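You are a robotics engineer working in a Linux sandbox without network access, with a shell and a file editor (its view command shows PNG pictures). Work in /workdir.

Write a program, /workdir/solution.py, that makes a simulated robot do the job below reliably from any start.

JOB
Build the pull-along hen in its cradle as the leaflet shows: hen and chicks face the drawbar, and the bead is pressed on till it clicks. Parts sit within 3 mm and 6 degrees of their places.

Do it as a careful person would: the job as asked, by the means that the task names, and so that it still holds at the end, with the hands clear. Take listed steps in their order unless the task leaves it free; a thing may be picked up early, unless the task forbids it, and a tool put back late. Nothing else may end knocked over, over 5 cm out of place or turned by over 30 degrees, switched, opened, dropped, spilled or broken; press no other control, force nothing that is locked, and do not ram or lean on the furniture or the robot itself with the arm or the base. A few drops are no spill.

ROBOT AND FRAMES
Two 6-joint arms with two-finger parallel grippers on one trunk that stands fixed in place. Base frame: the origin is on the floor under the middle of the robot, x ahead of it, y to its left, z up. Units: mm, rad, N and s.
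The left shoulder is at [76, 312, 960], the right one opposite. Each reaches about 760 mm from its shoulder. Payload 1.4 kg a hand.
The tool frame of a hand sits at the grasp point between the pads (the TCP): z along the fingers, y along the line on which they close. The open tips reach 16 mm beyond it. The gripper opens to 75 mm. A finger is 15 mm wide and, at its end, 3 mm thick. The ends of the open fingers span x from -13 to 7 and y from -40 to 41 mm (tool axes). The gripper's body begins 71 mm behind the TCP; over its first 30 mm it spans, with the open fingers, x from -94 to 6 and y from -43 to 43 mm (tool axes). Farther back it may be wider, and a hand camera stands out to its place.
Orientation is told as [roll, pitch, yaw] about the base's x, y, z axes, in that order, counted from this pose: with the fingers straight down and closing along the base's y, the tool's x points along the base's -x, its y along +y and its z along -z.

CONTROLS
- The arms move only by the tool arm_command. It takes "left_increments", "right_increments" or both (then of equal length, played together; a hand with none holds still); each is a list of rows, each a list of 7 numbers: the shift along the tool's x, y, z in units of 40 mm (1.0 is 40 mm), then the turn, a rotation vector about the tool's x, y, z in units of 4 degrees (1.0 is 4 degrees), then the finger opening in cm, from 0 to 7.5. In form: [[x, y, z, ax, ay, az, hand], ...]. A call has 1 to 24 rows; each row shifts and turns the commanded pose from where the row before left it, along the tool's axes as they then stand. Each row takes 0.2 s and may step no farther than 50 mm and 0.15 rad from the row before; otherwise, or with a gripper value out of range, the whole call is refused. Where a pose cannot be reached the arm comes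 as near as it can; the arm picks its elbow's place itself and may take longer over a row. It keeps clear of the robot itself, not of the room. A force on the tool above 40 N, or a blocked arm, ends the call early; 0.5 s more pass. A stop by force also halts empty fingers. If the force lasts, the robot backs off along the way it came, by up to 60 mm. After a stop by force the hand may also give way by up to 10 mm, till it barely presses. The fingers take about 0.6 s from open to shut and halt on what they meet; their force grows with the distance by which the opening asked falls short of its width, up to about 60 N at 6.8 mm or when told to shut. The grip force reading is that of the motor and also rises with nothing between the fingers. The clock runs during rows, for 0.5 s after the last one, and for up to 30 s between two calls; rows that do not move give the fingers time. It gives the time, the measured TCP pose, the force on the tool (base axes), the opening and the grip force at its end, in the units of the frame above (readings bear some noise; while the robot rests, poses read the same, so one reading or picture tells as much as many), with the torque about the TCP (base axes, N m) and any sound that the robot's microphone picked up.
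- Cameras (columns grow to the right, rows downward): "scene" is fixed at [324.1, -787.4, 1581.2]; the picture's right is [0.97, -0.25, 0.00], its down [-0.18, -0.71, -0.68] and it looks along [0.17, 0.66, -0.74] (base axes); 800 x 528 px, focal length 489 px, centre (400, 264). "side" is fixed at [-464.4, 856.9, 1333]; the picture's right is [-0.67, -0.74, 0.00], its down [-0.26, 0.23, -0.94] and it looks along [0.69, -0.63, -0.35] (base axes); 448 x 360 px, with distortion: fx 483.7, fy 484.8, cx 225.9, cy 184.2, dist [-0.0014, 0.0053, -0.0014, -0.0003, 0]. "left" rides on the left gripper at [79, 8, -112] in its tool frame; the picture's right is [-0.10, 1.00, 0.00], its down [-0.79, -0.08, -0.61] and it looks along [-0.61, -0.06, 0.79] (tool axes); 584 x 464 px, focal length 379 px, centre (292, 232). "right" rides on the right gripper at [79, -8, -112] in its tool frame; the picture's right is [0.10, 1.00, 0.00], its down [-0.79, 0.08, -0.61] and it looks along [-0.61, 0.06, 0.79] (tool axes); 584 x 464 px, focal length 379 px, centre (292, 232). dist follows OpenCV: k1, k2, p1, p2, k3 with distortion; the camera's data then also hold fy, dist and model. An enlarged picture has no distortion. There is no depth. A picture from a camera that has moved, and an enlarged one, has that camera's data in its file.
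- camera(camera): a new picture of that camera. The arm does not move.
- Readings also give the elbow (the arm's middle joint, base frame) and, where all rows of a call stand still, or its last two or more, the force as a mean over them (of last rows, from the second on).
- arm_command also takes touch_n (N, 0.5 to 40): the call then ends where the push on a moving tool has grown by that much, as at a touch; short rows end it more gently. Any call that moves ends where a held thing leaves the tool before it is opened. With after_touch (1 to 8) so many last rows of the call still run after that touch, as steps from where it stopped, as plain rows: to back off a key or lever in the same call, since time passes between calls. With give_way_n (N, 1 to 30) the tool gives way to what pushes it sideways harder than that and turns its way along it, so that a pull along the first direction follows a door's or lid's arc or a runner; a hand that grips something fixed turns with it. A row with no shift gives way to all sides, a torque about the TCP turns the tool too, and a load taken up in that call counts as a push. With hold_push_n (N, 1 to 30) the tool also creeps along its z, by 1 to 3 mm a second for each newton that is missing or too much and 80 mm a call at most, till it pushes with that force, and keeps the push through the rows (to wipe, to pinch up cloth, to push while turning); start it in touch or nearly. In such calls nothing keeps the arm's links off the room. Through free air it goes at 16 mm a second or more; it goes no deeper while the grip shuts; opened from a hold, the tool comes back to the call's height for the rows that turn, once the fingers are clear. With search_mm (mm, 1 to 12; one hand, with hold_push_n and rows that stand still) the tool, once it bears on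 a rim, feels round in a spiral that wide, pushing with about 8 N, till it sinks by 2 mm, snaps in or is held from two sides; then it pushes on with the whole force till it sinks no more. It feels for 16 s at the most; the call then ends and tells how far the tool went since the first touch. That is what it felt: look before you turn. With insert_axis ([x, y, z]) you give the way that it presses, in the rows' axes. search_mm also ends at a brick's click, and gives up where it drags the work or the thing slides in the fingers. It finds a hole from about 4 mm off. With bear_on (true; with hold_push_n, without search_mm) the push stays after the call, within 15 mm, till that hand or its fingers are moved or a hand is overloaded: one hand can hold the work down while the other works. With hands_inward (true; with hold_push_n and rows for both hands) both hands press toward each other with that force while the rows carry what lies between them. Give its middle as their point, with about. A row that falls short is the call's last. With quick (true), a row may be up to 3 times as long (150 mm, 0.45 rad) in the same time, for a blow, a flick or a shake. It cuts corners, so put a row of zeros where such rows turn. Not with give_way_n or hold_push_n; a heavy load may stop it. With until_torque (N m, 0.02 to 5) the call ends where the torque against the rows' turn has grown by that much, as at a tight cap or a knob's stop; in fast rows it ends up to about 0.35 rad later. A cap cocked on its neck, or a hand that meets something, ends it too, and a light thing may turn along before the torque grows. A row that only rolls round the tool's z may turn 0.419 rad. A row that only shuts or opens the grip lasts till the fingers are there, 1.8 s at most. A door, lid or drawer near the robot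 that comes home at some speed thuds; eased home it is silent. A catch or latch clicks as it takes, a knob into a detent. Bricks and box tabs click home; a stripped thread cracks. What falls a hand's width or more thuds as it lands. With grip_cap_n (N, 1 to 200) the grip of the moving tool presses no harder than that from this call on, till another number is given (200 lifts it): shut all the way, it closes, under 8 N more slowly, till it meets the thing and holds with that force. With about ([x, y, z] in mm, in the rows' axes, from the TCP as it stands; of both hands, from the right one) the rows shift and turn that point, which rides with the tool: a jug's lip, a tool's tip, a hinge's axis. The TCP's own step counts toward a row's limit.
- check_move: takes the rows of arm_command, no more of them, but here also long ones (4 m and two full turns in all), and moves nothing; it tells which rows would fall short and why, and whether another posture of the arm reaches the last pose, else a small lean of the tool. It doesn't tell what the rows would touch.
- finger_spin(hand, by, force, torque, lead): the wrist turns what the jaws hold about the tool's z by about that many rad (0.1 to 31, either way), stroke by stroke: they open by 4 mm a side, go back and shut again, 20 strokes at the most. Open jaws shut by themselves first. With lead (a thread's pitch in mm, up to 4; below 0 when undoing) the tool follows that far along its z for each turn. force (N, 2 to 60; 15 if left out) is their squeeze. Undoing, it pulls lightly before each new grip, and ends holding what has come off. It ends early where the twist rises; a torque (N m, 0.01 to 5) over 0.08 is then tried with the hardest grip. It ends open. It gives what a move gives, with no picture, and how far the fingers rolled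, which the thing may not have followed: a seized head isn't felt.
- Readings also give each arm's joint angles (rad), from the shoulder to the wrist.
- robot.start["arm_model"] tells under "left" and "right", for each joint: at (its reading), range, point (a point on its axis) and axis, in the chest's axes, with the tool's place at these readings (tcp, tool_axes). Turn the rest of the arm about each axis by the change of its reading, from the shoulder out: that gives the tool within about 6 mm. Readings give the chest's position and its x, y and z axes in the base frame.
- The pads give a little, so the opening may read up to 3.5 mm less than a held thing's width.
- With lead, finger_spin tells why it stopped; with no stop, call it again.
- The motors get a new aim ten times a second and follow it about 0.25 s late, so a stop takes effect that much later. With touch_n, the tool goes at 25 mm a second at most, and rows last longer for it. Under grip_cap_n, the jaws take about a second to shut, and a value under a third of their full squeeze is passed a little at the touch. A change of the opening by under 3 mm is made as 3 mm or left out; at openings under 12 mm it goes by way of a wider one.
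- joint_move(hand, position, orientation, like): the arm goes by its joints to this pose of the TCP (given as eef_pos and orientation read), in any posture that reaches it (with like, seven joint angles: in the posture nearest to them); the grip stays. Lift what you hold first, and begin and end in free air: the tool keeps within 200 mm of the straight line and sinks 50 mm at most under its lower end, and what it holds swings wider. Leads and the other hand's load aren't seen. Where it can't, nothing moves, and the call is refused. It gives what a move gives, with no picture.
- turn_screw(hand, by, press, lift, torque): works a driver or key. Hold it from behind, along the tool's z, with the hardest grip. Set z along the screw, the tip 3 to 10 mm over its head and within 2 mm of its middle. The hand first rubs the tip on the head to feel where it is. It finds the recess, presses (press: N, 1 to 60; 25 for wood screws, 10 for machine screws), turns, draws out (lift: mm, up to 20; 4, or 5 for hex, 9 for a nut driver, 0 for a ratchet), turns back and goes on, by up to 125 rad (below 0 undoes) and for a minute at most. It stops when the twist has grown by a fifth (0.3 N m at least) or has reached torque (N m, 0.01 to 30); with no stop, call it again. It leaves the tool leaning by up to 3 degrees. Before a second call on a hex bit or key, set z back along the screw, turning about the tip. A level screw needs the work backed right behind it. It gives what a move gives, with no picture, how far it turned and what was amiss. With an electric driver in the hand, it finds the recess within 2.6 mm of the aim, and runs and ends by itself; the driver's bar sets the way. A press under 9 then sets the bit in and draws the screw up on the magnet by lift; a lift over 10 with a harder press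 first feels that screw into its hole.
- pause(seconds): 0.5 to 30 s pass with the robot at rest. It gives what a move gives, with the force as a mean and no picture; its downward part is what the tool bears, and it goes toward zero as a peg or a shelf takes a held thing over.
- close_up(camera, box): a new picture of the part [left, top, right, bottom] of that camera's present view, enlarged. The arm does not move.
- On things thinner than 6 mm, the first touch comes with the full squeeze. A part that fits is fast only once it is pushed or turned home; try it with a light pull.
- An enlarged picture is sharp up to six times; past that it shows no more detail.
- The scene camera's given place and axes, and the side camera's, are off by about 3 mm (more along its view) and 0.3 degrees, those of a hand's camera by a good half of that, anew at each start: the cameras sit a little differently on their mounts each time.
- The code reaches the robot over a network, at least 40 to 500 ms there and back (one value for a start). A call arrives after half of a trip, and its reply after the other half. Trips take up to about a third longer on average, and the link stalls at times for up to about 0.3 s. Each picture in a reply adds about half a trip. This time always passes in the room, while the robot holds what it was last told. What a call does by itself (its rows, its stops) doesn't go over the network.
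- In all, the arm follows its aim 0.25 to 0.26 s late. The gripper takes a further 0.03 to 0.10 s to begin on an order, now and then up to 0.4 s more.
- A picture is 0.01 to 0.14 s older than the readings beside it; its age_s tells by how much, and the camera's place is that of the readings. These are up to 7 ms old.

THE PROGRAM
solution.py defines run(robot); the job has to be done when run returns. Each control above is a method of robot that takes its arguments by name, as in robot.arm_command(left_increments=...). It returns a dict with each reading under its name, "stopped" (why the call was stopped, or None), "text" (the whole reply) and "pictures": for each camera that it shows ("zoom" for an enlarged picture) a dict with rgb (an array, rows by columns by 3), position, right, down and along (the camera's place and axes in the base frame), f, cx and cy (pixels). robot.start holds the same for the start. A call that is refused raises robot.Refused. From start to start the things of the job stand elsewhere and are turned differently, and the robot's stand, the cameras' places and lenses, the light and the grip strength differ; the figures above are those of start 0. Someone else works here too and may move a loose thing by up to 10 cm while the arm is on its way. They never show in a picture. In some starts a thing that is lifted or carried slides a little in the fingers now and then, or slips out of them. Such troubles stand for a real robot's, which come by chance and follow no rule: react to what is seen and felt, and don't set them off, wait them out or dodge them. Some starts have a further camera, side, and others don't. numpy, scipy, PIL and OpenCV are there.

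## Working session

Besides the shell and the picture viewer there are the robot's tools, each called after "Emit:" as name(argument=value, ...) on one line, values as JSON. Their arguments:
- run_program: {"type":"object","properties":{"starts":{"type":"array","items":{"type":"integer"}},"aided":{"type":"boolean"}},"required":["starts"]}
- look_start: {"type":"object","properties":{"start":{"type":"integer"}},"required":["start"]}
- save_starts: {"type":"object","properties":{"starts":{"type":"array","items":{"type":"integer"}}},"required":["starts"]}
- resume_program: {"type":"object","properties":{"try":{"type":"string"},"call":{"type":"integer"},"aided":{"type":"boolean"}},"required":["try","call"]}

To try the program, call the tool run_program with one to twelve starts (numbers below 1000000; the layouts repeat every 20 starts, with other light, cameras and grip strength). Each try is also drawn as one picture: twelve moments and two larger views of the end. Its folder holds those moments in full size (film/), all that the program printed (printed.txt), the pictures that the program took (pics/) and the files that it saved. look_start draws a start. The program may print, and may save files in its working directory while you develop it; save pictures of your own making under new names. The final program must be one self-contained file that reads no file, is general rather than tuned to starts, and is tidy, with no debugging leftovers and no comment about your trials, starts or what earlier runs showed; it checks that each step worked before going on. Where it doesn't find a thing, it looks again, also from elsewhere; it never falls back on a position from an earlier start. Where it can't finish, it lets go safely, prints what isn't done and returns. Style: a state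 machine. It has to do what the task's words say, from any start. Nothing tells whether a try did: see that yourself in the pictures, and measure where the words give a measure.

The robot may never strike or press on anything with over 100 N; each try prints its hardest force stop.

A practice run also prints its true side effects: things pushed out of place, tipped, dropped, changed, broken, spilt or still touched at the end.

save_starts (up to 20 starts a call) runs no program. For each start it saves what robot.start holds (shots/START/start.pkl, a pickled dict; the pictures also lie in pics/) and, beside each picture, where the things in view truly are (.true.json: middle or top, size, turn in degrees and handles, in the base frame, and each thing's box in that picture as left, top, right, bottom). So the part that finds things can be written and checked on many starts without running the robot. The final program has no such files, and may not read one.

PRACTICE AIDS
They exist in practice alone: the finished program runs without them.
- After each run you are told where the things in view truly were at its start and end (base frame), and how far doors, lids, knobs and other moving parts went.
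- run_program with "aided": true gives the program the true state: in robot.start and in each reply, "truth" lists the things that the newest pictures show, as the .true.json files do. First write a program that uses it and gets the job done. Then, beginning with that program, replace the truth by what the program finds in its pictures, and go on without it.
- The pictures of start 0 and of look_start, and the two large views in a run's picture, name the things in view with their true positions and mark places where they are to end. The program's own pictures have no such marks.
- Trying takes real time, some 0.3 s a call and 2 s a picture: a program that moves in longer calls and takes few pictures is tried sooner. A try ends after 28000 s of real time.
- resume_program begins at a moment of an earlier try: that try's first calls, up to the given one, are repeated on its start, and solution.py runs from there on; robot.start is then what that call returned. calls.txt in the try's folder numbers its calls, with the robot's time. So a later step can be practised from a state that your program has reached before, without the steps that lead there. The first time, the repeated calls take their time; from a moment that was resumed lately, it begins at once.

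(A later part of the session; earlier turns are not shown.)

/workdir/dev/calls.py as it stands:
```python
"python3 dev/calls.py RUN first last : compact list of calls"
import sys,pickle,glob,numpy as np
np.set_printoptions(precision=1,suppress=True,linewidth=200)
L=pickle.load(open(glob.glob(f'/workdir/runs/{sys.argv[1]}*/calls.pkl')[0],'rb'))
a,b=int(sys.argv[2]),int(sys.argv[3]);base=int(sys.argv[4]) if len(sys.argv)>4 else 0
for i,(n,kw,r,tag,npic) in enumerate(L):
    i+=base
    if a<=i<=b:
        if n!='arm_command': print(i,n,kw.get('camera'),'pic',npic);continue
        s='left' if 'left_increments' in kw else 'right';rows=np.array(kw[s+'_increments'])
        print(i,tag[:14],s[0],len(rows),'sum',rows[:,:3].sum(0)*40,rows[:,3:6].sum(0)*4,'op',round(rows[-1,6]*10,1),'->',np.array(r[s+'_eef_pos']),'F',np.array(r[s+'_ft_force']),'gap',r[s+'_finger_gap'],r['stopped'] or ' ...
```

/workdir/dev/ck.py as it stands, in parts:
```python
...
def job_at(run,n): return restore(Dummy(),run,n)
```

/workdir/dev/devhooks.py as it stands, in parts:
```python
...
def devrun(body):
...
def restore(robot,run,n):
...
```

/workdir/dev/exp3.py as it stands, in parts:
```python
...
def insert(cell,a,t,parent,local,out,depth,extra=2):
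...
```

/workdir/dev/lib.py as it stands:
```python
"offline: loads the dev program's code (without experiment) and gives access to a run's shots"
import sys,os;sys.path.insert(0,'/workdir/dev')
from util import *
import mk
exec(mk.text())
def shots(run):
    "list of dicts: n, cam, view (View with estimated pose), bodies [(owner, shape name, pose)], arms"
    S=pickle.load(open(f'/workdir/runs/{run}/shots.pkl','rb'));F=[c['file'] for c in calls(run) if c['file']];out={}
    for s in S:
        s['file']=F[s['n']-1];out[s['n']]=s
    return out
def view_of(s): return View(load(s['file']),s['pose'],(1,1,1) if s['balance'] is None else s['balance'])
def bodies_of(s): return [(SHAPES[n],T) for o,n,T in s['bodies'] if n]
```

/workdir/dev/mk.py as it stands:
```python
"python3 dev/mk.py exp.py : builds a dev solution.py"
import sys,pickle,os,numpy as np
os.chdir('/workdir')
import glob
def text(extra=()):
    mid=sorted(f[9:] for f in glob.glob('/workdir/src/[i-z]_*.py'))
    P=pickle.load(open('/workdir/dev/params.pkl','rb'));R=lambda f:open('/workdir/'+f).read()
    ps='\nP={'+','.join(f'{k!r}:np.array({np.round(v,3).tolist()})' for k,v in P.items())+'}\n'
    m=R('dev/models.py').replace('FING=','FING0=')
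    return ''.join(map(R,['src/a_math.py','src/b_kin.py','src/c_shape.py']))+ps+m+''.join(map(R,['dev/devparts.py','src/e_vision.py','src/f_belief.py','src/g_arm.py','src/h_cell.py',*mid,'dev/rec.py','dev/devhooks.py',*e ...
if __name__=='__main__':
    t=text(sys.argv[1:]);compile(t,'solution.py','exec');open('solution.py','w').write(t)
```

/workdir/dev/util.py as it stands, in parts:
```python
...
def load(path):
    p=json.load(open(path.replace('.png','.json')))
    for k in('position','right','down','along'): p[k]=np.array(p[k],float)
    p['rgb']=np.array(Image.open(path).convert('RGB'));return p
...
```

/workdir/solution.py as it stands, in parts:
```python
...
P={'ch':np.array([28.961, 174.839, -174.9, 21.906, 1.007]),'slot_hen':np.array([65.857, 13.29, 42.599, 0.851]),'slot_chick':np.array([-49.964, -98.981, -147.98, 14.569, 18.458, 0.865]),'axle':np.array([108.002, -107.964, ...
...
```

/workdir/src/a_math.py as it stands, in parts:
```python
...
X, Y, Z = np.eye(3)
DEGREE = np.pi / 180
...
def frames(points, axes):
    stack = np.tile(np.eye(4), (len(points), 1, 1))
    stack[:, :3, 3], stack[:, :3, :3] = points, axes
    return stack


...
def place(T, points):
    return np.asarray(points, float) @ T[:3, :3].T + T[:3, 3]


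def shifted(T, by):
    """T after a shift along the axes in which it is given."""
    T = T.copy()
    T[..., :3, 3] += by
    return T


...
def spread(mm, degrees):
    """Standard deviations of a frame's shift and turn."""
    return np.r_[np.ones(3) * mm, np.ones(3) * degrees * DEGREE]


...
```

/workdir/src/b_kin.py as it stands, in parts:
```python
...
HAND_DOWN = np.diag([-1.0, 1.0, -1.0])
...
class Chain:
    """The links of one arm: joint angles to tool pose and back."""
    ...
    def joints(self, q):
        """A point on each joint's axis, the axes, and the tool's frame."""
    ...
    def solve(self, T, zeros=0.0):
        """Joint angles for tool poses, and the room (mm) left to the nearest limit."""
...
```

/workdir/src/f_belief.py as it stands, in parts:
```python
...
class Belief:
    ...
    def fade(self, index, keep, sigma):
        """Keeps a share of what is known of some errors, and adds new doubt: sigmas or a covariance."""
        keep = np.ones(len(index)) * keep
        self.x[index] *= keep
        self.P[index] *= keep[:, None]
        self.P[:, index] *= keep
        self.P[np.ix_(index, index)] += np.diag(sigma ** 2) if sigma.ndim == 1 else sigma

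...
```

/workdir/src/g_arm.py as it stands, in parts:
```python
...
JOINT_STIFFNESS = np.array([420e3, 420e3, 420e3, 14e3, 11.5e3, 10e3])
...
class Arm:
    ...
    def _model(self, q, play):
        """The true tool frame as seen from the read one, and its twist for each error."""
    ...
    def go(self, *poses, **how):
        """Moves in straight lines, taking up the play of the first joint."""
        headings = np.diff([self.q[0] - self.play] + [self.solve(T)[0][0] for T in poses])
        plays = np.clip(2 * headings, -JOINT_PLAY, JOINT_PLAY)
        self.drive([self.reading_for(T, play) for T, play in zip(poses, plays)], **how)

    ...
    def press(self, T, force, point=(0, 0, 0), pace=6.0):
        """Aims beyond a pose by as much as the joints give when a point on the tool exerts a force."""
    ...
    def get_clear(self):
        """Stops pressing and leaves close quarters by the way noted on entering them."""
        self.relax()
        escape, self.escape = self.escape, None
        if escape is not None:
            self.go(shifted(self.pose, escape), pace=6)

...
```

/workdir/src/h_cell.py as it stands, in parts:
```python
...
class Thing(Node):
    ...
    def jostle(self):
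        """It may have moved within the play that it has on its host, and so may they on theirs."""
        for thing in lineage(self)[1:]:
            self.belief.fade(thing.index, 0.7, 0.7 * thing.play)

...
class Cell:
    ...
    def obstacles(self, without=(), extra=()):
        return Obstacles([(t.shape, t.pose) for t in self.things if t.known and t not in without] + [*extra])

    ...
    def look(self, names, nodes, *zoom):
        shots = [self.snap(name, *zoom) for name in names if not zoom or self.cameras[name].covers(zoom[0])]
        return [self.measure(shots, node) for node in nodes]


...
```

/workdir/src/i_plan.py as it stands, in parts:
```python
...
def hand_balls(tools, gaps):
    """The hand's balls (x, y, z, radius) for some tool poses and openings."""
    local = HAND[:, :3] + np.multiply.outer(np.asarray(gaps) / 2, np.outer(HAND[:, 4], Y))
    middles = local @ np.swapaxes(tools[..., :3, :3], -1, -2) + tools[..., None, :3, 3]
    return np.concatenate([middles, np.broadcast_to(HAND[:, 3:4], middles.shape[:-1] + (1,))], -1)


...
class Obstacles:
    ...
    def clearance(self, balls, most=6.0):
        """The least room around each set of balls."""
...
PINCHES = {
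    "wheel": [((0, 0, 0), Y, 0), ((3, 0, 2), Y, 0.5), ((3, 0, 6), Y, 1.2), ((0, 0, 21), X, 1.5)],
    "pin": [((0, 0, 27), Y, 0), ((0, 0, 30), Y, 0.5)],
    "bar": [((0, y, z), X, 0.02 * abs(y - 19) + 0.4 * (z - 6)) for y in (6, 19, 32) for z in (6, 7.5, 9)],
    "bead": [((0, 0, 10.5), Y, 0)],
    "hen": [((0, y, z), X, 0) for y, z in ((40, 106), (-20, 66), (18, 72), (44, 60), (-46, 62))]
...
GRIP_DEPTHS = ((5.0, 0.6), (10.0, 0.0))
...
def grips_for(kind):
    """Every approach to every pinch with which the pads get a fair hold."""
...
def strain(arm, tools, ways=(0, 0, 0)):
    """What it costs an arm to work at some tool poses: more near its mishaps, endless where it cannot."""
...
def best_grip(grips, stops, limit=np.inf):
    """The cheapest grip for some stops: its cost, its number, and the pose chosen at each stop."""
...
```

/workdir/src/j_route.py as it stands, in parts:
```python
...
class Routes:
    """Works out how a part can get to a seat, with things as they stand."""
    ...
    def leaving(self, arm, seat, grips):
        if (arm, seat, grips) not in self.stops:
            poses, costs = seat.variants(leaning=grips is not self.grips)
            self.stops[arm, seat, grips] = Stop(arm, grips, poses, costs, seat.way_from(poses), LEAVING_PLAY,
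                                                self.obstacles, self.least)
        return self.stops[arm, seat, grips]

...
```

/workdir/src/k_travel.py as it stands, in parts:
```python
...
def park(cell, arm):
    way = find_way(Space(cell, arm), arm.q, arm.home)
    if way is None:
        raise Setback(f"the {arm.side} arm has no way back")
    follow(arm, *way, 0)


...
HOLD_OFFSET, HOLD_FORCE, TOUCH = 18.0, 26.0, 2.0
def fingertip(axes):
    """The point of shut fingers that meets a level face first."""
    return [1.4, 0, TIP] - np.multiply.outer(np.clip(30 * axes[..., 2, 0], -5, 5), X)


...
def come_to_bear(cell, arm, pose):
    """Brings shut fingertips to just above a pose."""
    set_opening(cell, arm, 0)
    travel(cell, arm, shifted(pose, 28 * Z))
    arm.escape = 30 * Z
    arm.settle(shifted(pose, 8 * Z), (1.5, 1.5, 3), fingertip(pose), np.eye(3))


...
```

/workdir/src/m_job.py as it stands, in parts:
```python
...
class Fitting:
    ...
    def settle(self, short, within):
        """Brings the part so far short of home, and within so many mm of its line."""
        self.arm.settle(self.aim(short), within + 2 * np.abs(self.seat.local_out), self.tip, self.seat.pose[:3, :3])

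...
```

```bash
cd /workdir && awk '/CHECKPOINT 1078/{f=1} f' runs/029_start3/log.txt | cut -c1-170 | head -32; python3 dev/calls.py 029 1090 1104 651 | cut -c1-200; dev/l 024 160 | grep -A14 -E "CHECKPOINT .* (rear|front) right linch" | grep -E "bear|CHECK|put|judge"; dev/l 024 160 | grep -E "bear|CHECK|judge.*pin"
```

```text
CHECKPOINT 1078 front right linchpin
== choose [] call 1078 pic 157 cpu 118
== tamp [front right linchpin] call 1078 pic 157 cpu 118
    # settle left 1 calls miss [-0.56 -0.08 -0.85]
    # settle right 3 calls miss [-0.34 -0.46 -0.46]
   bear right 26.0 miss [-4.15 -1.29 -1.79] z 794.8 dir [ 0.12 -0.18 -0.98]
    #158 left chassis exp 471 cnt 459 sup 0.98 sure 0.98 det 0.87 d [-0.09 -0.38 -1.1   0.1   0.16  0.03] sd [0.09 0.16 0.15] 
    #158 left pin exp 24 cnt 27 sup 1.00 sure 1.00 det 0.88 d [ 0.46 -0.35 -0.75 -0.   -0.08  0.2 ] sd [0.34 0.63 0.19] 
    # settle left 1 calls miss [ 0.64 -0.28  0.67]
   bear left 8.0 miss [2.65 0.36 0.46] z 812.2 dir [ 0.24 -0.77 -0.59]
   bear left 12.0 miss [ 3.74  1.06 -0.31] z 809.9 dir [ 0.24 -0.77 -0.59]
   bear left 17.0 miss [-16.1   29.13 -39.72] z 768.2 dir [ 0.24 -0.77 -0.59]
   bear left 22.0 miss [ -5.95  25.66 -18.43] z 747.8 dir [ 0.24 -0.77 -0.59]
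== check [front right linchpin] call 1098 pic 158 cpu 123
    #159 left chassis exp 316 cnt 60 sup 0.97 sure 0.97 det 0.86 d [-1.37 -0.79  0.62 -0.01 -0.06  0.14] sd [0.23 0.46 0.2 ] 
   judge front right linchpin None [0. 0. 0. 0. 0. 0.]
    # viewpoint left 0.57
    #160 left chassis exp 369 cnt 59 sup 0.91 sure 0.91 det 0.75 d [-0.24  0.32 -0.4  -0.04  0.01  0.14] sd [0.17 0.44 0.16] 
    #160 left pin exp 43 cnt 36 sup 1.00 sure 1.00 det 0.89 d [-0.21 -0.09  4.86 -0.19 -1.24 -0.05] sd [0.37 0.71 0.17] 
   judge front right linchpin False [-0.18 -0.04  4.85 -0.11 -1.2  -0.03]
CHECK: the front right linchpin does not sit well
== recover [front right linchpin] call 1105 pic 160 cpu 124
Not done: front right linchpin
1090 camera left pic 158
1091 tamp front rig l 3 sum [ 0.9 -0.6  6.2] [-0.   0.   0.2] op 0.0 -> [610.6  14.1 829.7] F [0.6 0.4 1.1] gap 0.0 
1092 tamp front rig l 3 sum [ 7.2 -0.1  2.7] [ 0.1  0.3 -0.1] op 0.0 -> [612.7  13.5 826.1] F [ 2.4 -0.5  3.8] gap 0.0 
1093 tamp front rig l 6 sum [24.3 -6.2  0.7] [ 0.1  5.  -3. ] op 0.0 -> [613.2  15.6 823.5] F [ 3.2 -2.1  8.2] gap 0.0 
1094 tamp front rig l 4 sum [15.8 -4.1  2.6] [ 0.2  2.6 -2. ] op 0.0 -> [614.6  16.9 820.5] F [ 4.4 -1.7 10.8] gap 0.0 
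1095 tamp front rig l 4 sum [17.3 -2.7  2.6] [ 0.   3.  -1.6] op 0.0 -> [595.7  43.2 779.7] F [ 6.6 -0.1  0.8] gap 0.0 
1096 tamp front rig l 10 sum [41.3  1.6 32.3] [-0.3  2.6 -1.3] op 0.0 -> [605.7  39.9 758. ] F [ 2.3  4.6 24.1] gap 0.0 
1097 tamp front rig l 3 sum [-42.9  17.8 -18.4] [-2.7 -6.5  3.6] op 0.0 -> [610.2  38.8 768.7] F [ 8.7 -2.5 -2.7] gap 0.0 
1098 tamp front rig l 7 sum [-26.9   1.3 -22.2] [-0.3 -0.6  0.7] op 0.0 -> [608.5  37.9 795. ] F [ 0.1 -0.7 -2.1] gap 0.0 
1099 close_up left pic 159
1100 check front ri r 3 sum [ -0.4  17.5 -25.9] [-4.2  1.8  1.2] op 0.0 -> [ 530.2 -262.9  813.6] F [-5.  -0.6 -0.4] gap 0.0 
1101 check front ri r 7 sum [ -7.1   2.4 -31.7] [-0.1  0.1  0.2] op 0.0 -> [ 530.2 -264.3  842.3] F [ 0.9  0.4 -1.6] gap 0.0 
1102 check front ri l 5 sum [  6.5  -2.5 -89.2] [ 0.4  0.8 -0.5] op 0.0 -> [584.7 103.9 853. ] F [ 6.3 -0.6 -0.8] gap 0.0 
1103 check front ri l 1 sum [0. 0. 0.] [0. 0. 0.] op 75.0 -> [584.8 103.9 852.5] F [-1.3  0.4 -1.1] gap 74.6 
1104 check front ri l 13 sum [-22.6  -9.4   2. ] [-19.2 -21.2  43.7] op 75.0 -> [604.5  93.2 832.2] F [-0.6 -0.3  1.9] gap 74.6 
CHECKPOINT 222 rear right linchpin
 -> rear right linchpin right cost 6.3 put rear right linchpin [0 0 8. 0 0 -72.]
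 bear left 26.0 miss [-3.8 4.7 -2.8] z 793.7 dir [0.2 -0.1 -0.9]
CHECKPOINT 348 front right linchpin
 -> front right linchpin left cost 5.0 put front right linchpin [0 0 6. 0 0 -12.]
 bear right 26.0 miss [-1.8 -0.7 -0.6] z 796.0 dir [0.1 0 -0.9]
CHECKPOINT 18 rear right wheel
CHECKPOINT 54 rear right wheel
CHECKPOINT 98 rear left wheel
CHECKPOINT 141 front right wheel
CHECKPOINT 183 front left wheel
CHECKPOINT 222 rear right linchpin
 bear left 26.0 miss [-3.8 4.7 -2.8] z 793.7 dir [0.2 -0.1 -0.9]
 judge rear right linchpin False [0 0 9. 0 -0.3 0]
 bear right 8.0 miss [-2.9 -2.6 -2.7] z 814.7 dir [0.4 0 -0.8]
 bear right 12.0 miss [-3.1 -3.1 -4.2] z 808.4 dir [0.4 0 -0.8]
 bear right 17.0 miss [-3.4 -3.6 -0.3] z 806.0 dir [0.4 0 -0.8]
 bear right 22.0 miss [-6.5 -3.7 -1.] z 803.0 dir [0.4 0 -0.8]
 judge rear right linchpin True [0 -0.4 -1.0 2.0 -0.1 0]
CHECKPOINT 287 rear left linchpin
 bear right 26.0 miss [-6.0 -1.3 -1.0] z 795.6 dir [0.3 0.1 -0.9]
 judge rear left linchpin True [-0.5 0 -1.1 -0.4 0 0]
CHECKPOINT 348 front right linchpin
 bear right 26.0 miss [-1.8 -0.7 -0.6] z 796.0 dir [0.1 0 -0.9]
 judge front right linchpin None [0 0 3.7 0 0 0]
CHECKPOINT 405 front left linchpin
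 bear right 26.0 miss [-4.8 0.7 -2.7] z 793.9 dir [0.1 0 -0.9]
 judge front left linchpin True [0 0 0.2 0 -0.8 0]
CHECKPOINT 452 drawbar
CHECKPOINT 495 bead
```

```bash
cd /workdir/dev && python3 - <<'E'
from lib import *
S=shots('029_start3');print([(n,s['cam'],s['tag']) for n,s in S.items()][-6:])
E
python3 - <<'E'
from PIL import Image
im=Image.open('/workdir/runs/029_start3/film.png');print(im.size)
E
ls ../runs/029_start3/film
```

```text
[(155, 'scene', 'inspect '), (156, 'right', 'inspect '), (157, 'scene', 'inspect '), (158, 'left', 'tamp front right linchpin'), (159, 'left', 'check front right linchpin'), (160, 'left', 'check front right linchpin')]
(1280, 1000)
00_806s.png
01_848s.png
02_944s.png
03_998s.png
04_1055s.png
05_1114s.png
06_1236s.png
07_1303s.png
08_1374s.png
09_1448s.png
10_1607s.png
11_1611s.png
```

```bash
cd /workdir && cat src/b_kin.py | sed -n 1,45p; python3 -c "
import pickle,numpy as np;print(pickle.load(open('dev/params.pkl','rb'))['finger'].round(1))"; cat > dev/exp12.py <<'E'
def body(robot):
    job=restore(robot,'024_start3',222);cell=job.cell;D=[]
    random=np.random.default_rng(1)
    for side,y,lo,hi in(('right',-170,0,20),('right',-130,25,40),('right',-20,45,60),('right',20,30,55),('left',120,15,35),('left',100,45,60),('left',0,40,60)):
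        arm=cell.arms[side]
        try:
            ang=random.uniform(-1,1,(4000,3))*[180,60,10];axes=Rotation.from_euler("ZYX",ang,degrees=True).as_matrix()@HAND_DOWN
            tools=frames(place(cell.chassis.pose,(0,y,0))-np.einsum("nij,nj->ni",axes,fingertip(axes)),axes)
            cost=strain(arm,tools,20*Z)+np.where((abs(ang[:,1])>lo)&(abs(ang[:,1])<hi),0,np.inf)
            o=np.argsort(cost)[:min(300,np.isfinite(cost).sum())];o=o[cell.obstacles().clearance(hand_balls(shifted(tools[o],8*Z),0*o))>5.5]
            if not len(o): print('none');continue
            pose=tools[o[0]];tip=fingertip(pose)
            come_to_bear(cell,arm,pose);cell.look([side],[cell.chassis])
            arm.settle(shifted(pose,3*Z),(.8,.8,2),tip,np.eye(3));cell.look([side],[cell.chassis])
            keep=cell.belief.x.copy(),cell.belief.P.copy()
            arm.go(shifted(pose,-TOUCH*Z),pace=5,pressing=True)
            for F in(0,8,16,26):
                if F: arm.press(pose,-F*Z,tip)
                x0=cell.belief.x.copy();P0=cell.belief.P.copy();cell.belief.fade(arm.flex,0,spread(3+F/4,1+F/12));cell.belief.x[arm.flex[:3]]=.2*F*Z@arm.read[:3,:3]
                for k in range(2): cell.look([side],[cell.chassis])
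                stiff=arm.read@arm._model(arm.q,arm.play)[0];true=arm.pose
                d=place(true,tip)-place(stiff,tip);r=Rotation.from_matrix(true[:3,:3]@stiff[:3,:3].T).as_rotvec()
                print('FLEX',side,F,'dir',pose[:3,2],'flex',d,np.degrees(r),'true miss',place(true,tip)-place(pose,tip),'F',np.array(robot.log[-1][2][side+'_ft_force']))
                D.append(dict(side=side,F=F,q=arm.q,aim=arm.chain.solve(arm.aim)[0],d=d,r=r,tip=tip,miss=place(true,tip)-place(pose,tip)))
                cell.belief.x,cell.belief.P=x0,P0
            arm.get_clear();cell.chassis.jostle()
        except Setback as e: print('SETBACK',e);arm.get_clear()
        if y in(20,0): park(cell,arm)
    pickle.dump(D,open('flex.pkl','wb'))
run=devrun(body)
E
dev/b exp12
```

```text
# ---------------------------------------------------------------- kinematics

HAND_DOWN = np.diag([-1.0, 1.0, -1.0])
UPPER_ARM, FOREARM, WRIST_LINK = 264.0, 252.24, 74.0
SHOULDER_OUT, ELBOW_ZERO = 20.0, 0.2402
TCP_FROM_WRIST = np.array([44.0, 0.0, 166.3])
JOINT_RANGE = np.array([[-2.583, 3.019], [-1.535, 2.059], [0.035, 3.054],
                        [-1.535, 1.535], [0.2, 2.94], [-2.059, 2.059]])


def tool_axes(direction, closing):
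    """Tool axes with the fingers along a direction, closing as near as may be along another."""
    z = unit(direction)
    y = unit(closing - z * (np.asarray(closing) @ z))
    return np.column_stack([np.cross(y, z), y, z])


class Chain:
    """The links of one arm: joint angles to tool pose and back."""

    def __init__(self, side, foot):
        self.sign = 1.0 if side == "left" else -1.0
        self.foot = np.asarray(foot, float)

    def joints(self, q):
        """A point on each joint's axis, the axes, and the tool's frame."""
        c, s = np.cos(q[0]), -self.sign * np.sin(q[0])
        out, across = np.array([c, s, 0.0]), np.array([-s, c, 0.0])
        pitch = q[1] + q[2] + q[3]
        upper, fore, link, fifth = (out * np.sin(a) + Z * np.cos(a) for a in
                                    (q[1], q[1] + q[2] - ELBOW_ZERO, pitch, pitch + np.pi / 2))
        shoulder = self.foot + SHOULDER_OUT * out
        elbow = shoulder + UPPER_ARM * upper
        bend = elbow + FOREARM * fore
        wrist = bend + WRIST_LINK * link
        z = link * np.sin(q[4]) - self.sign * across * np.cos(q[4])
        y = link * np.cos(q[4]) * self.sign + across * np.sin(q[4])
        c, s = np.cos(q[5]), -self.sign * np.sin(q[5])
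        R = np.column_stack([fifth * c + y * s, y * c - fifth * s, z])
        return (np.array([self.foot, shoulder, elbow, bend, wrist, wrist]),
                np.array([-self.sign * Z, across, across, across, -self.sign * fifth, -self.sign * z]),
                frame(wrist + R @ TCP_FROM_WRIST, R))

[[ 16.   -3.9   6.7   0.    2.8]
 [ 11.   -8.6   6.7   0.    3.6]
 [  6.  -13.1   6.7   0.    4.6]
 [ -5.  -23.2   6.7   0.5   6.3]
 [-15.  -32.1   6.7   1.1   9.1]
 [-25.  -41.    6.7   1.8  13.5]
 [-35.  -51.6   6.7   2.4  17.6]
 [-45.  -68.    6.7   2.9  21.8]
 [-50.  -86.7   6.7   3.3  23.8]
 [-58.  -94.    6.7   3.7  27. ]]
```

Emit:
resume_program(try="024_start3", call=222, aided=true)

```text
start 3: the program ran to its end; ended at 332 s after 10 calls; force stops 0; side effects: toy chassis is still touched; picture: runs/030_start3/film.png
truly, at the start (base frame, mm): red wheel middle [578.0, 312.0, 773.0], turned -109.0 degrees; walnut linchpin middle [515.0, 360.0, 763.0], turned -109.0 degrees; red wheel middle [547.0, 224.0, 773.0], turned -109.0 degrees; walnut linchpin middle [499.0, 315.0, 763.0], turned -109.0 degrees; red wheel middle [644.0, 290.0, 773.0], turned -109.0 degrees; walnut linchpin middle [484.0, 270.0, 763.0], turned -109.0 degrees; red wheel middle [613.0, 201.0, 773.0], turned -109.0 degrees; walnut linchpin middle [468.0, 224.0, 763.0], turned -109.0 degrees; walnut drawbar middle [371.0, 292.0, 745.0], turned -59.0 degrees; wooden hen middle [683.0, -490.0, 816.0], turned -105.0 degrees; walnut wing middle [539.0, -449.0, 764.0], turned -105.0 degrees; walnut wing middle [520.0, -523.0, 764.0], turned -105.0 degrees; red comb middle [555.0, -385.0, 768.0], turned -105.0 degrees; teal tail feather middle [629.0, -399.0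, 786.0], turned -105.0 degrees; orange tail feather middle [611.0, -469.0, 784.0], turned -105.0 degrees; blue tail feather middle [592.0, -541.0, 776.0], turned -105.0 degrees
truly, at the end (base frame, mm): red wheel middle [509.0, -207.0, 785.0], turned -90.0 degrees; walnut linchpin middle [515.0, 361.0, 763.0], turned -109.0 degrees; red wheel middle [592.0, 8.0, 785.0], turned -90.0 degrees; walnut linchpin middle [499.0, 315.0, 763.0], turned -109.0 degrees; red wheel middle [510.0, 9.0, 785.0], turned -90.0 degrees; walnut linchpin middle [484.0, 270.0, 763.0], turned -109.0 degrees; red wheel middle [591.0, -208.0, 785.0], turned -90.0 degrees; walnut linchpin middle [468.0, 224.0, 763.0], turned -109.0 degrees; walnut drawbar middle [371.0, 292.0, 745.0], turned -59.0 degrees; wooden hen middle [683.0, -490.0, 816.0], turned -105.0 degrees; walnut wing middle [539.0, -449.0, 764.0], turned -105.0 degrees; walnut wing middle [520.0, -523.0, 764.0], turned -105.0 degrees; red comb middle [555.0, -385.0, 768.0], turned -105.0 degrees; teal tail feather middle [629.0, -399.0, 786.0], turned -105.0 degrees; orange tail feather middle [611.0, -469.0, 784.0], turned -105.0 degrees; blue tail feather middle [592.0, -541.0, 776.0], turned -105.0 degrees
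Traceback (most recent call last):
  File "solution.py", line 2773, in run
    try: body(robot)
         ~~~~^^^^^^^
  File "solution.py", line 2891, in body
    print('FLEX',side,F,'dir',pose[:3,2],'flex',d,np.degrees(r),'true miss',place(true,tip)-place(pose,tip),'F',np.array(robot.log[-1][2][side+'_ft_force']))
                                                                                                                         ~~~~~~~~~~~~~~~~^^^^^^^^^^^^^^^^^^
KeyError: 'right_ft_force'
```

```bash
cd /workdir && dev/l 030 200 | grep -v bear | head -50
```

```text
Traceback (most recent call last):
 File "solution.py", line 2773, in run
 try: body(robot)
 ~~~~^^^^^^^
 File "solution.py", line 2891, in body
 print('FLEX',side,F,'dir',pose[:3,2],'flex',d,np.degrees(r),'true miss',place(true,tip)-place(pose,tip),'F',np.array(robot.log[-1][2][side+'_ft_force']))
 ~~~~~~~~~~~~~~~~^^^^^^^^^^^^^^^^^^
KeyError: 'right_ft_force'
```

```bash
cd /workdir && python3 - <<'E'
s=open('dev/exp12.py').read()
s=s.replace("                x0=cell","                ft=np.array(robot.log[-1][2][side+'_ft_force']);x0=cell").replace("np.array(robot.log[-1][2][side+'_ft_force']))\n","ft)\n").replace("F=F,q=","F=F,ft=ft,q=")
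open('dev/exp12.py','w').write(s)
E
dev/b exp12
```

```text
(no output)
```

Emit:
resume_program(try="024_start3", call=222, aided=true)

```text
start 3: the program ran to its end; ended at 470 s after 141 calls; force stops 0; side effects: none; picture: runs/031_start3/film.png
truly, at the start (base frame, mm): red wheel middle [578.0, 312.0, 773.0], turned -109.0 degrees; walnut linchpin middle [515.0, 360.0, 763.0], turned -109.0 degrees; red wheel middle [547.0, 224.0, 773.0], turned -109.0 degrees; walnut linchpin middle [499.0, 315.0, 763.0], turned -109.0 degrees; red wheel middle [644.0, 290.0, 773.0], turned -109.0 degrees; walnut linchpin middle [484.0, 270.0, 763.0], turned -109.0 degrees; red wheel middle [613.0, 201.0, 773.0], turned -109.0 degrees; walnut linchpin middle [468.0, 224.0, 763.0], turned -109.0 degrees; walnut drawbar middle [371.0, 292.0, 745.0], turned -59.0 degrees; wooden hen middle [683.0, -490.0, 816.0], turned -105.0 degrees; walnut wing middle [539.0, -449.0, 764.0], turned -105.0 degrees; walnut wing middle [520.0, -523.0, 764.0], turned -105.0 degrees; red comb middle [555.0, -385.0, 768.0], turned -105.0 degrees; teal tail feather middle [629.0, -399.0, 786.0], turned -105.0 degrees; orange tail feather middle [611.0, -469.0, 784.0], turned -105.0 degrees; blue tail feather middle [592.0, -541.0, 776.0], turned -105.0 degrees
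truly, at the end (base frame, mm): red wheel middle [509.0, -208.0, 785.0], turned -90.0 degrees; walnut linchpin middle [515.0, 361.0, 763.0], turned -109.0 degrees; red wheel middle [591.0, 8.0, 785.0], turned -90.0 degrees; walnut linchpin middle [499.0, 315.0, 763.0], turned -109.0 degrees; red wheel middle [509.0, 8.0, 785.0], turned -90.0 degrees; walnut linchpin middle [484.0, 270.0, 763.0], turned -109.0 degrees; red wheel middle [591.0, -208.0, 785.0], turned -90.0 degrees; walnut linchpin middle [468.0, 224.0, 763.0], turned -109.0 degrees; walnut drawbar middle [371.0, 292.0, 745.0], turned -59.0 degrees; wooden hen middle [683.0, -490.0, 816.0], turned -105.0 degrees; walnut wing middle [539.0, -449.0, 764.0], turned -105.0 degrees; walnut wing middle [520.0, -523.0, 764.0], turned -105.0 degrees; red comb middle [555.0, -385.0, 768.0], turned -105.0 degrees; teal tail feather middle [629.0, -399.0, 786.0], turned -105.0 degrees; orange tail feather middle [611.0, -469.0, 784.0], turned -105.0 degrees; blue tail feather middle [592.0, -541.0, 776.0], turned -105.0 degrees
```

```bash
cd /workdir && dev/l 031 200 | grep -v bear | head -50
```

```text
FLEX right 0 dir [0.3 0 -0.9] flex [0.3 0 0.4] [0 0 0.1] true miss [-0.6 -0.3 1.] F [4.4 -0.8 7.9]
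FLEX right 8 dir [0.3 0 -0.9] flex [0.8 0.6 1.6] [0.2 -0.2 0.1] true miss [-0.6 -0.3 0.9] F [1.2 -0.5 11.]
FLEX right 16 dir [0.3 0 -0.9] flex [1.5 0.7 3.3] [0.2 -0.4 0.1] true miss [-0.6 -0.3 0.9] F [-2.5 0.6 20.2]
FLEX right 26 dir [0.3 0 -0.9] flex [4.4 1.4 6.2] [0.4 -0.9 0] true miss [-0.6 -0.3 0.8] F [-2.6 0.4 26.4]
FLEX right 0 dir [0.4 0 -0.9] flex [-0.1 0 0.7] [0 0 -0.1] true miss [0.5 -0.8 1.3] F [1.2 0.3 8.8]
FLEX right 8 dir [0.4 0 -0.9] flex [0.6 -0.4 2.0] [0 -0.3 -0.3] true miss [0.5 -0.8 1.2] F [-2.2 -0.7 12.4]
FLEX right 16 dir [0.4 0 -0.9] flex [1.7 -0.1 3.6] [0 -0.6 -0.2] true miss [0.5 -0.8 1.2] F [0.7 0.2 19.3]
FLEX right 26 dir [0.4 0 -0.9] flex [6.4 0.2 8.2] [0 -1.7 -0.3] true miss [0.6 -0.8 1.0] F [-2.2 -0.1 25.]
FLEX right 0 dir [0.6 0.2 -0.7] flex [0.3 -0.5 0.6] [0 -0.1 0] true miss [4.8 1.7 1.3] F [-3.3 -1. 2.7]
FLEX right 8 dir [0.6 0.2 -0.7] flex [1.6 0.5 2.4] [0.2 -0.4 0] true miss [4.1 0.7 1.2] F [-1.2 -0.4 8.6]
FLEX right 16 dir [0.6 0.2 -0.7] flex [3.7 1.1 5.2] [0.4 -1.0 -0.2] true miss [5.4 0.1 1.2] F [1.6 1.2 14.4]
FLEX right 26 dir [0.6 0.2 -0.7] flex [13.5 -6.6 10] [0.8 -3.9 -0.4] true miss [10.9 -9.2 -0.8] F [-0.1 -0.4 22.]
FLEX right 0 dir [0.4 0.2 -0.8] flex [0.1 0.1 1.2] [0 -0.1 0] true miss [-0.3 -0.4 1.2] F [-4.7 -2.7 5.8]
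FLEX right 8 dir [0.4 0.2 -0.8] flex [1.0 1.0 2.6] [0.2 -0.4 0] true miss [-0.3 -0.4 1.2] F [-5.3 -2.7 10.9]
FLEX right 16 dir [0.4 0.2 -0.8] flex [2.4 1.7 4.2] [0.4 -0.7 0] true miss [-0.3 -0.4 1.1] F [-0.2 -0.1 19.8]
FLEX right 26 dir [0.4 0.2 -0.8] flex [6.6 4.3 9.7] [0.8 -1.7 0] true miss [-0.2 -0.3 1.0] F [-0.2 0.8 25.1]
FLEX left 0 dir [0.4 -0.2 -0.8] flex [-0.1 -0.2 0.9] [-0.1 -0.1 0] true miss [0 0.4 1.2] F [-5.4 2.8 4.3]
FLEX left 8 dir [0.4 -0.2 -0.8] flex [0.9 -0.8 2.4] [-0.2 -0.3 0.1] true miss [0.1 0.3 1.1] F [3.4 -2.5 11.4]
FLEX left 16 dir [0.4 -0.2 -0.8] flex [2.6 -1.9 4.7] [-0.5 -0.7 0] true miss [0.1 0.3 1.0] F [1.3 -0.3 18.7]
FLEX left 26 dir [0.4 -0.2 -0.8] flex [6.5 -3.3 9.5] [-1. -1.5 0.2] true miss [0.1 0.3 0.9] F [0 0.2 25.]
FLEX left 0 dir [0.6 -0.3 -0.7] flex [0.2 -0.2 0.5] [0 0 0] true miss [4.3 -2.9 1.1] F [-4.6 2.5 2.4]
FLEX left 8 dir [0.6 -0.3 -0.7] flex [1.6 -0.7 2.8] [-0.2 -0.3 0.1] true miss [4.0 -2.3 1.1] F [-0.8 0.9 8.7]
FLEX left 16 dir [0.6 -0.3 -0.7] flex [3.8 -2.1 5.6] [-0.6 -1. 0.2] true miss [3.2 -2.2 1.0] F [1.5 -0.8 15.2]
FLEX left 26 dir [0.6 -0.3 -0.7] flex [7.3 -5.1 11.9] [-1.2 -1.7 0.3] true miss [0.9 -1.1 0.9] F [1.6 -1. 23.1]
FLEX left 0 dir [0.6 -0.4 -0.6] flex [0.8 -0.1 0.3] [-0.1 0.1 0] true miss [2.1 -1.2 1.1] F [0.3 -1. 2.6]
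FLEX left 8 dir [0.6 -0.4 -0.6] flex [1.7 -0.5 3.2] [-0.3 -0.3 0.3] true miss [1.5 -1.4 1.2] F [1.9 -0.9 7.9]
FLEX left 16 dir [0.6 -0.4 -0.6] flex [3.7 -2.7 7.0] [-0.8 -0.9 0.5] true miss [2.5 -2.8 1.2] F [2. -0.8 14.8]
FLEX left 26 dir [0.6 -0.4 -0.6] flex [7.2 -4.6 12.9] [-1.3 -1.6 0.7] true miss [0.9 -1.0 1.1] F [1. -1.3 22.7]
```

```bash
cd /workdir/dev && cat > /tmp/f.py <<'E'
import sys;sys.path.insert(0,'/workdir/dev')
from lib import *
np.set_printoptions(precision=2,suppress=True,linewidth=200)
D=pickle.load(open('/workdir/runs/031_start3/flex.pkl','rb'))
def screws(d):
    ch=Chain(d['side'],[60,300 if d['side']=='left' else -300,960]);p,ax,T=ch.joints(d['q']);tip=place(T,d['tip'])
    return np.cross(ax,tip-p),ax
for sel in((8,),(16,),(26,)):
    A=[];b=[]
    for d in D:
        if d['F'] in sel and np.linalg.norm(d['miss'][:2])<8:
            V,W=screws(d);tau=V@(d['F']*Z)/1000
            A.append(np.vstack([V.T*tau,200*W.T*tau])*DEGREE);b.append(np.r_[d['d'],200*d['r']])
    A=np.vstack(A);b=np.concatenate(b)
    G=np.array([[1,0,0],[1,0,0],[0,1,0],[0,0,1],[0,0,1],[0,0,1]]);c=np.linalg.lstsq(A@G,b,rcond=None)[0];print(sel,c*100,'rms',np.std(A@G@c-b),np.std(b))
    c=np.linalg.lstsq(A[:,1:],b,rcond=None)[0];print(sel,c*100,'rms',np.std(A[:,1:]@c-b))
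for d in D:
    V,W=screws(d);dq=np.linalg.lstsq(np.vstack([V.T,200*W.T]),np.r_[d['d'],200*d['r']],rcond=None)[0]
    if d['F'] in(16,26): print(d['side'],d['F'],'tau',V@(d['F']*Z)/1000,'dq',np.degrees(dq),'servo',(d['q']-d['aim'])*JOINT_STIFFNESS/1000)
E
python3 /tmp/f.py
```

```text
(8,) [ 5.54 -0.65 24.04] rms 0.39223036625187424 1.3088623766856795
(8,) [   5.14    0.84   19.33  255.22 -546.85] rms 0.2577640689379895
(16,) [ 5.1  -0.77 35.22] rms 0.45027532038937207 2.778367881285542
(16,) [   4.94   -0.18   33.33  130.76 -216.78] rms 0.3740850307474001
(26,) [ 4.31  7.58 22.13] rms 0.827674181993153 5.589481404371423
(26,) [   4.09    8.43   19.26  135.17 -167.2 ] rms 0.6856716658990321
right 16 tau [ 0.   -7.48 -4.14 -0.27 -0.2   0.06] dq [-0.02 -0.38 -0.03 -0.06 -0.28 -0.07] servo [-0.53 -9.8  -5.98 -0.24 -0.23  0.06]
right 26 tau [  0.   -12.08  -6.65  -0.37  -0.31   0.09] dq [-0.   -0.45 -0.55  0.01 -0.4   0.02] servo [ -0.23 -14.51  -6.86  -0.34  -0.32   0.08]
right 16 tau [ 0.   -7.57 -4.58 -0.88  0.2  -0.06] dq [ 0.01 -0.49  0.14 -0.26  0.23  0.2 ] servo [-0.96 -8.78 -8.97 -0.8   0.24 -0.12]
right 26 tau [  0.   -12.19  -7.28  -1.29   0.32  -0.1 ] dq [ 0.03 -0.87 -0.08 -0.73  0.43  0.25] servo [ -1.18 -11.24 -12.95  -1.12   0.34  -0.15]
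right 16 tau [ 0.   -8.09 -5.41 -2.28 -0.04  0.01] dq [-0.   -0.41  0.07 -0.83  0.1   0.21] servo [-0.68 -7.9  -6.18 -2.51 -0.03  0.01]
right 26 tau [  0.   -13.02  -8.61  -3.55  -0.07   0.02] dq [-1.11 -0.91  1.57 -4.68 -0.03 -0.83] servo [ -0.36 -10.14 -11.99  -3.56  -0.05   0.03]
right 16 tau [ 0.   -8.23 -5.   -1.24 -0.09  0.02] dq [ 0.03 -0.47  0.13 -0.54 -0.07  0.1 ] servo [ -0.31 -11.23  -5.91  -1.17  -0.12   0.01]
right 26 tau [  0.   -13.24  -7.96  -1.86  -0.14   0.03] dq [ 0.12 -0.85 -0.19 -0.94 -0.06  0.12] servo [ -0.34 -13.72 -10.45  -1.7   -0.14   0.01]
left 16 tau [ 0.   -8.66 -5.15 -1.25  0.01 -0.01] dq [ 0.02 -0.44  0.02 -0.46 -0.04  0.08] servo [ 0.96 -9.73 -9.01 -1.12  0.07  0.  ]
left 26 tau [  0.   -13.97  -8.23  -1.9    0.02  -0.01] dq [-0.05 -0.74 -0.3  -0.79  0.    0.22] servo [  0.2  -12.41 -14.74  -1.68   0.09  -0.01]
left 16 tau [ 0.   -8.9  -5.76 -2.3   0.08  0.02] dq [ 0.   -0.34 -0.05 -0.8   0.16  0.23] servo [ 0.38 -9.07 -8.36 -2.35  0.13  0.  ]
left 26 tau [  0.   -14.27  -9.18  -3.61   0.15   0.03] dq [ 0.06 -0.68 -0.51 -0.95  0.17  0.35] servo [  1.62 -16.5   -5.04  -3.66   0.23   0.03]
left 16 tau [ 0.   -9.82 -6.18 -2.42  0.13 -0.03] dq [ 0.08 -0.37 -0.19 -0.68  0.49  0.43] servo [  0.13 -10.64  -4.78  -2.61   0.15  -0.07]
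left 26 tau [  0.   -15.79  -9.89  -3.82   0.21  -0.04] dq [ 0.01 -0.58 -0.7  -0.82  0.52  0.5 ] servo [  0.72 -19.83  -0.43  -4.01   0.21  -0.06]
```

```bash
cd /workdir && cat dev/plantest.py; cat dev/ck.py; grep -n "LEAVING_PLAY" src/*.py | cut -c1-170
```

```text
from lib import *
class Fake:
    def __init__(s,st): s.start=pickle.load(open(f'/workdir/shots/{st}/start.pkl','rb'))
V='-v' in sys.argv
for st in [int(a) for a in sys.argv[1:] if a[0]!='-']:
    cell=Cell(Fake(st));populate(cell,TRAYS[tuple(truth(st)['walnut drawbar'][0]['centre'][:2])]);T0=time.time()
    seats=leaflet(cell.chassis,cell.parts['hen'][0]);done=[];line=[]
    for seat in seats:
        part=None;word='';c0=None
        for step in range(9):
            t=time.time();best=Move()
            relays=[s.perch for s in seats if s.kind==seat.kind and s.kind in PERCHES and s.part is None and s.perch.part is None]
            for p in ([part] if part else [p for p in cell.parts[seat.kind] if p not in done]):
                m=Routes(cell,p,.4).first_move(seat,relays,best.cost)
                if m.cost<best.cost: best,who=m,p
            c0=c0 or best.cost
            if not best.arm:
                word+='!!';part=part or next(p for p in cell.parts[seat.kind] if p not in done);best=Move(0,cell.arms['left'],seat=seat,pose=np.eye(4));who=part
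            part=who;a=best.arm
            if best.grip is not None:
                T=part.pose@best.grip if best.meeting is None else best.meeting@part.local@best.grip
                word+=a.side[0].upper();a.gap=best.width-1.5;part.put(a,inv(best.grip),spread(.1,.1))
                if part.seat: part.seat.part=None
                part.seat=None;what='take' if best.meeting is None else 'pass'
            else:
                T=best.seat.pose@best.pose@inv(part.local);sh=np.linalg.norm(best.pose[:3,3]);what=f'put {best.seat.name} short {sh:.0f}';word+='p' if best.seat is not seat else '.' if sh<2 else f'({sh:.0f})'
                part.put(best.seat.host,best.seat.local@frame(R=best.pose[:3,:3]) if seat.kind!='bar' else seat.local,spread(.1,.1));part.seat=best.seat;best.seat.part=part
            if V: print(f'{seat.name:22s} {a.side:5s} {what} cost {best.cost:4.1f} w {a.gap+1.5:4.1f} at',T[:3,3].round(),'dir',T[:3,2],f'{time.time()-t:.1f}s')
            if seat.part: break
        done.append(seat.part);line.append(f'{word}{c0:.0f}')
    print(st,' '.join(line),f'{time.time()-T0:.0f}s',flush=True)
"load(run,n) -> job from a checkpoint, offline"
from lib import *
np.set_printoptions(precision=2,suppress=True,linewidth=200)
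class Dummy:
    start={};log=[]
    class Refused(Exception): pass
def job_at(run,n): return restore(Dummy(),run,n)
src/i_plan.py:190:TAKING_PLAY, LEAVING_PLAY = 10.0, 7.0
src/j_route.py:139:        holding, leaving = hand_as_obstacle(width - 1.5), hand_as_obstacle(width + LEAVING_PLAY)
src/j_route.py:229:            self.stops[arm, seat, grips] = Stop(arm, grips, poses, costs, seat.way_from(poses), LEAVING_PLAY,
src/k_travel.py:202:    other = np.vstack([arm_balls(arm.other, T, arm.other.gap + LEAVING_PLAY) for T in others])
src/m_job.py:227:            giver.spread_to(giver.gap + PAD_GIVE + LEAVING_PLAY)
src/m_job.py:310:        arm.spread_to(arm.gap + PAD_GIVE + LEAVING_PLAY)
```

```bash
cd /workdir/dev && cat > /tmp/p.py <<'E'
import sys;sys.path.insert(0,'/workdir/dev')
import ck
from ck import *
import lib
G=sys.modules['lib'].__dict__
job=job_at('024_start3',222);cell=job.cell
pin=[t for t in cell.things if t.kind=='pin'][0]
for label,pinches,depths,play in(('now',PINCHES['pin'],GRIP_DEPTHS,7),('play4',PINCHES['pin'],GRIP_DEPTHS,4),('high',[((0,0,27),Y,0),((0,0,30),Y,.5),((0,0,32),Y,1)],((3.5,1),(5,.6),(10,0)),4)):
    PINCHES['pin']=pinches;G['GRIP_DEPTHS']=depths;G['LEAVING_PLAY']=play;grips_for.cache_clear()
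    R=Routes(cell,pin,.4);print(label,len(R.grips.costs))
    for seat in job.seats[4:8]:
        for arm in cell.arms.values():
            out=[]
            for sh in(0,2,4):
                seat.shorts=(sh,);R.stops={};st=R.leaving(arm,seat,R.grips);c,g,p=best_grip(R.grips,[st])
                if g is not None:
                    T=st.poses[p[0]]@R.grips.frames[g];out.append(f'{sh}: {c:.1f} dir {T[:3,2]} x{T[2,0]:.1f} tipz {place(R.grips.frames[g],16*Z)[2]:.0f}')
            if out: print('  ',seat.name,arm.side,' | '.join(out))
E
python3 /tmp/p.py
```

```text
now 960
   rear right linchpin right 0: 4.0 dir [ 0.41 -0.   -0.91] x-0.4 tipz 25 | 2: 4.6 dir [ 0.41 -0.   -0.91] x-0.4 tipz 25 | 4: 4.8 dir [ 0.45 -0.   -0.89] x-0.5 tipz 25
   rear left linchpin left 0: 2.6 dir [ 0.87 -0.19 -0.45] x-0.9 tipz 27 | 2: 4.0 dir [ 0.87 -0.19 -0.45] x-0.9 tipz 27 | 4: 4.3 dir [ 0.87 -0.19 -0.45] x-0.9 tipz 24
   rear left linchpin right 0: 1.9 dir [ 0.36 -0.   -0.93] x-0.4 tipz 25 | 2: 3.2 dir [ 0.41 -0.   -0.91] x-0.4 tipz 22 | 4: 3.4 dir [ 0.5  -0.   -0.87] x-0.5 tipz 22
   front right linchpin left 4: 8.2 dir [ 0.63 -0.   -0.78] x-0.6 tipz 26
   front right linchpin right 4: 10.0 dir [ 0.67 -0.   -0.74] x-0.7 tipz 26
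   front left linchpin left 0: 1.8 dir [ 0.45 -0.   -0.89] x-0.5 tipz 25 | 2: 3.2 dir [ 0.5  -0.   -0.87] x-0.5 tipz 22 | 4: 3.5 dir [ 0.45 -0.   -0.89] x-0.5 tipz 22
   front left linchpin right 0: 1.7 dir [ 0.54 -0.   -0.84] x-0.5 tipz 25 | 2: 3.2 dir [ 0.5  -0.   -0.87] x-0.5 tipz 22 | 4: 3.5 dir [ 0.5  -0.   -0.87] x-0.5 tipz 22
play4 960
   rear right linchpin right 0: 4.0 dir [ 0.41 -0.   -0.91] x-0.4 tipz 25 | 2: 4.6 dir [ 0.41 -0.   -0.91] x-0.4 tipz 25 | 4: 4.8 dir [ 0.45 -0.   -0.89] x-0.5 tipz 25
   rear left linchpin left 0: 2.6 dir [ 0.87 -0.19 -0.45] x-0.9 tipz 27 | 2: 4.0 dir [ 0.87 -0.19 -0.45] x-0.9 tipz 27 | 4: 4.3 dir [ 0.87 -0.19 -0.45] x-0.9 tipz 24
   rear left linchpin right 0: 1.9 dir [ 0.36 -0.   -0.93] x-0.4 tipz 25 | 2: 3.2 dir [ 0.41 -0.   -0.91] x-0.4 tipz 22 | 4: 3.4 dir [ 0.5  -0.   -0.87] x-0.5 tipz 22
   front right linchpin left 4: 8.2 dir [ 0.63 -0.   -0.78] x-0.6 tipz 26
   front right linchpin right 4: 10.0 dir [ 0.67 -0.   -0.74] x-0.7 tipz 26
   front left linchpin left 0: 1.8 dir [ 0.45 -0.   -0.89] x-0.5 tipz 25 | 2: 3.2 dir [ 0.5  -0.   -0.87] x-0.5 tipz 22 | 4: 3.5 dir [ 0.45 -0.   -0.89] x-0.5 tipz 22
   front left linchpin right 0: 1.7 dir [ 0.54 -0.   -0.84] x-0.5 tipz 25 | 2: 3.2 dir [ 0.5  -0.   -0.87] x-0.5 tipz 22 | 4: 3.5 dir [ 0.5  -0.   -0.87] x-0.5 tipz 22
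high 2160
   rear right linchpin right 0: 3.4 dir [ 0.41 -0.   -0.91] x-0.4 tipz 27 | 2: 4.6 dir [ 0.45 -0.   -0.89] x-0.5 tipz 27 | 4: 4.8 dir [ 0.45 -0.   -0.89] x-0.5 tipz 25
   rear left linchpin left 0: 2.6 dir [ 0.89 -0.19 -0.41] x-0.9 tipz 28 | 2: 4.0 dir [ 0.87 -0.19 -0.45] x-0.9 tipz 27 | 4: 4.3 dir [ 0.87 -0.19 -0.45] x-0.9 tipz 24
   rear left linchpin right 0: 1.9 dir [ 0.41 -0.   -0.91] x-0.4 tipz 24 | 2: 3.2 dir [ 0.41 -0.   -0.91] x-0.4 tipz 22 | 4: 3.4 dir [ 0.5  -0.   -0.87] x-0.5 tipz 22
   front right linchpin left 2: 7.4 dir [ 0.67 -0.   -0.74] x-0.7 tipz 29 | 4: 6.5 dir [ 0.67 -0.   -0.74] x-0.7 tipz 29
   front right linchpin right 2: 8.8 dir [ 0.67 -0.   -0.74] x-0.7 tipz 29 | 4: 7.1 dir [ 0.71 -0.   -0.71] x-0.7 tipz 29
   front left linchpin left 0: 1.8 dir [ 0.41 -0.   -0.91] x-0.4 tipz 25 | 2: 3.2 dir [ 0.5  -0.   -0.87] x-0.5 tipz 22 | 4: 3.5 dir [ 0.45 -0.   -0.89] x-0.5 tipz 22
   front left linchpin right 0: 1.8 dir [ 0.45 -0.   -0.89] x-0.5 tipz 25 | 2: 3.2 dir [ 0.5  -0.   -0.87] x-0.5 tipz 22 | 4: 3.5 dir [ 0.5  -0.   -0.87] x-0.5 tipz 22
```

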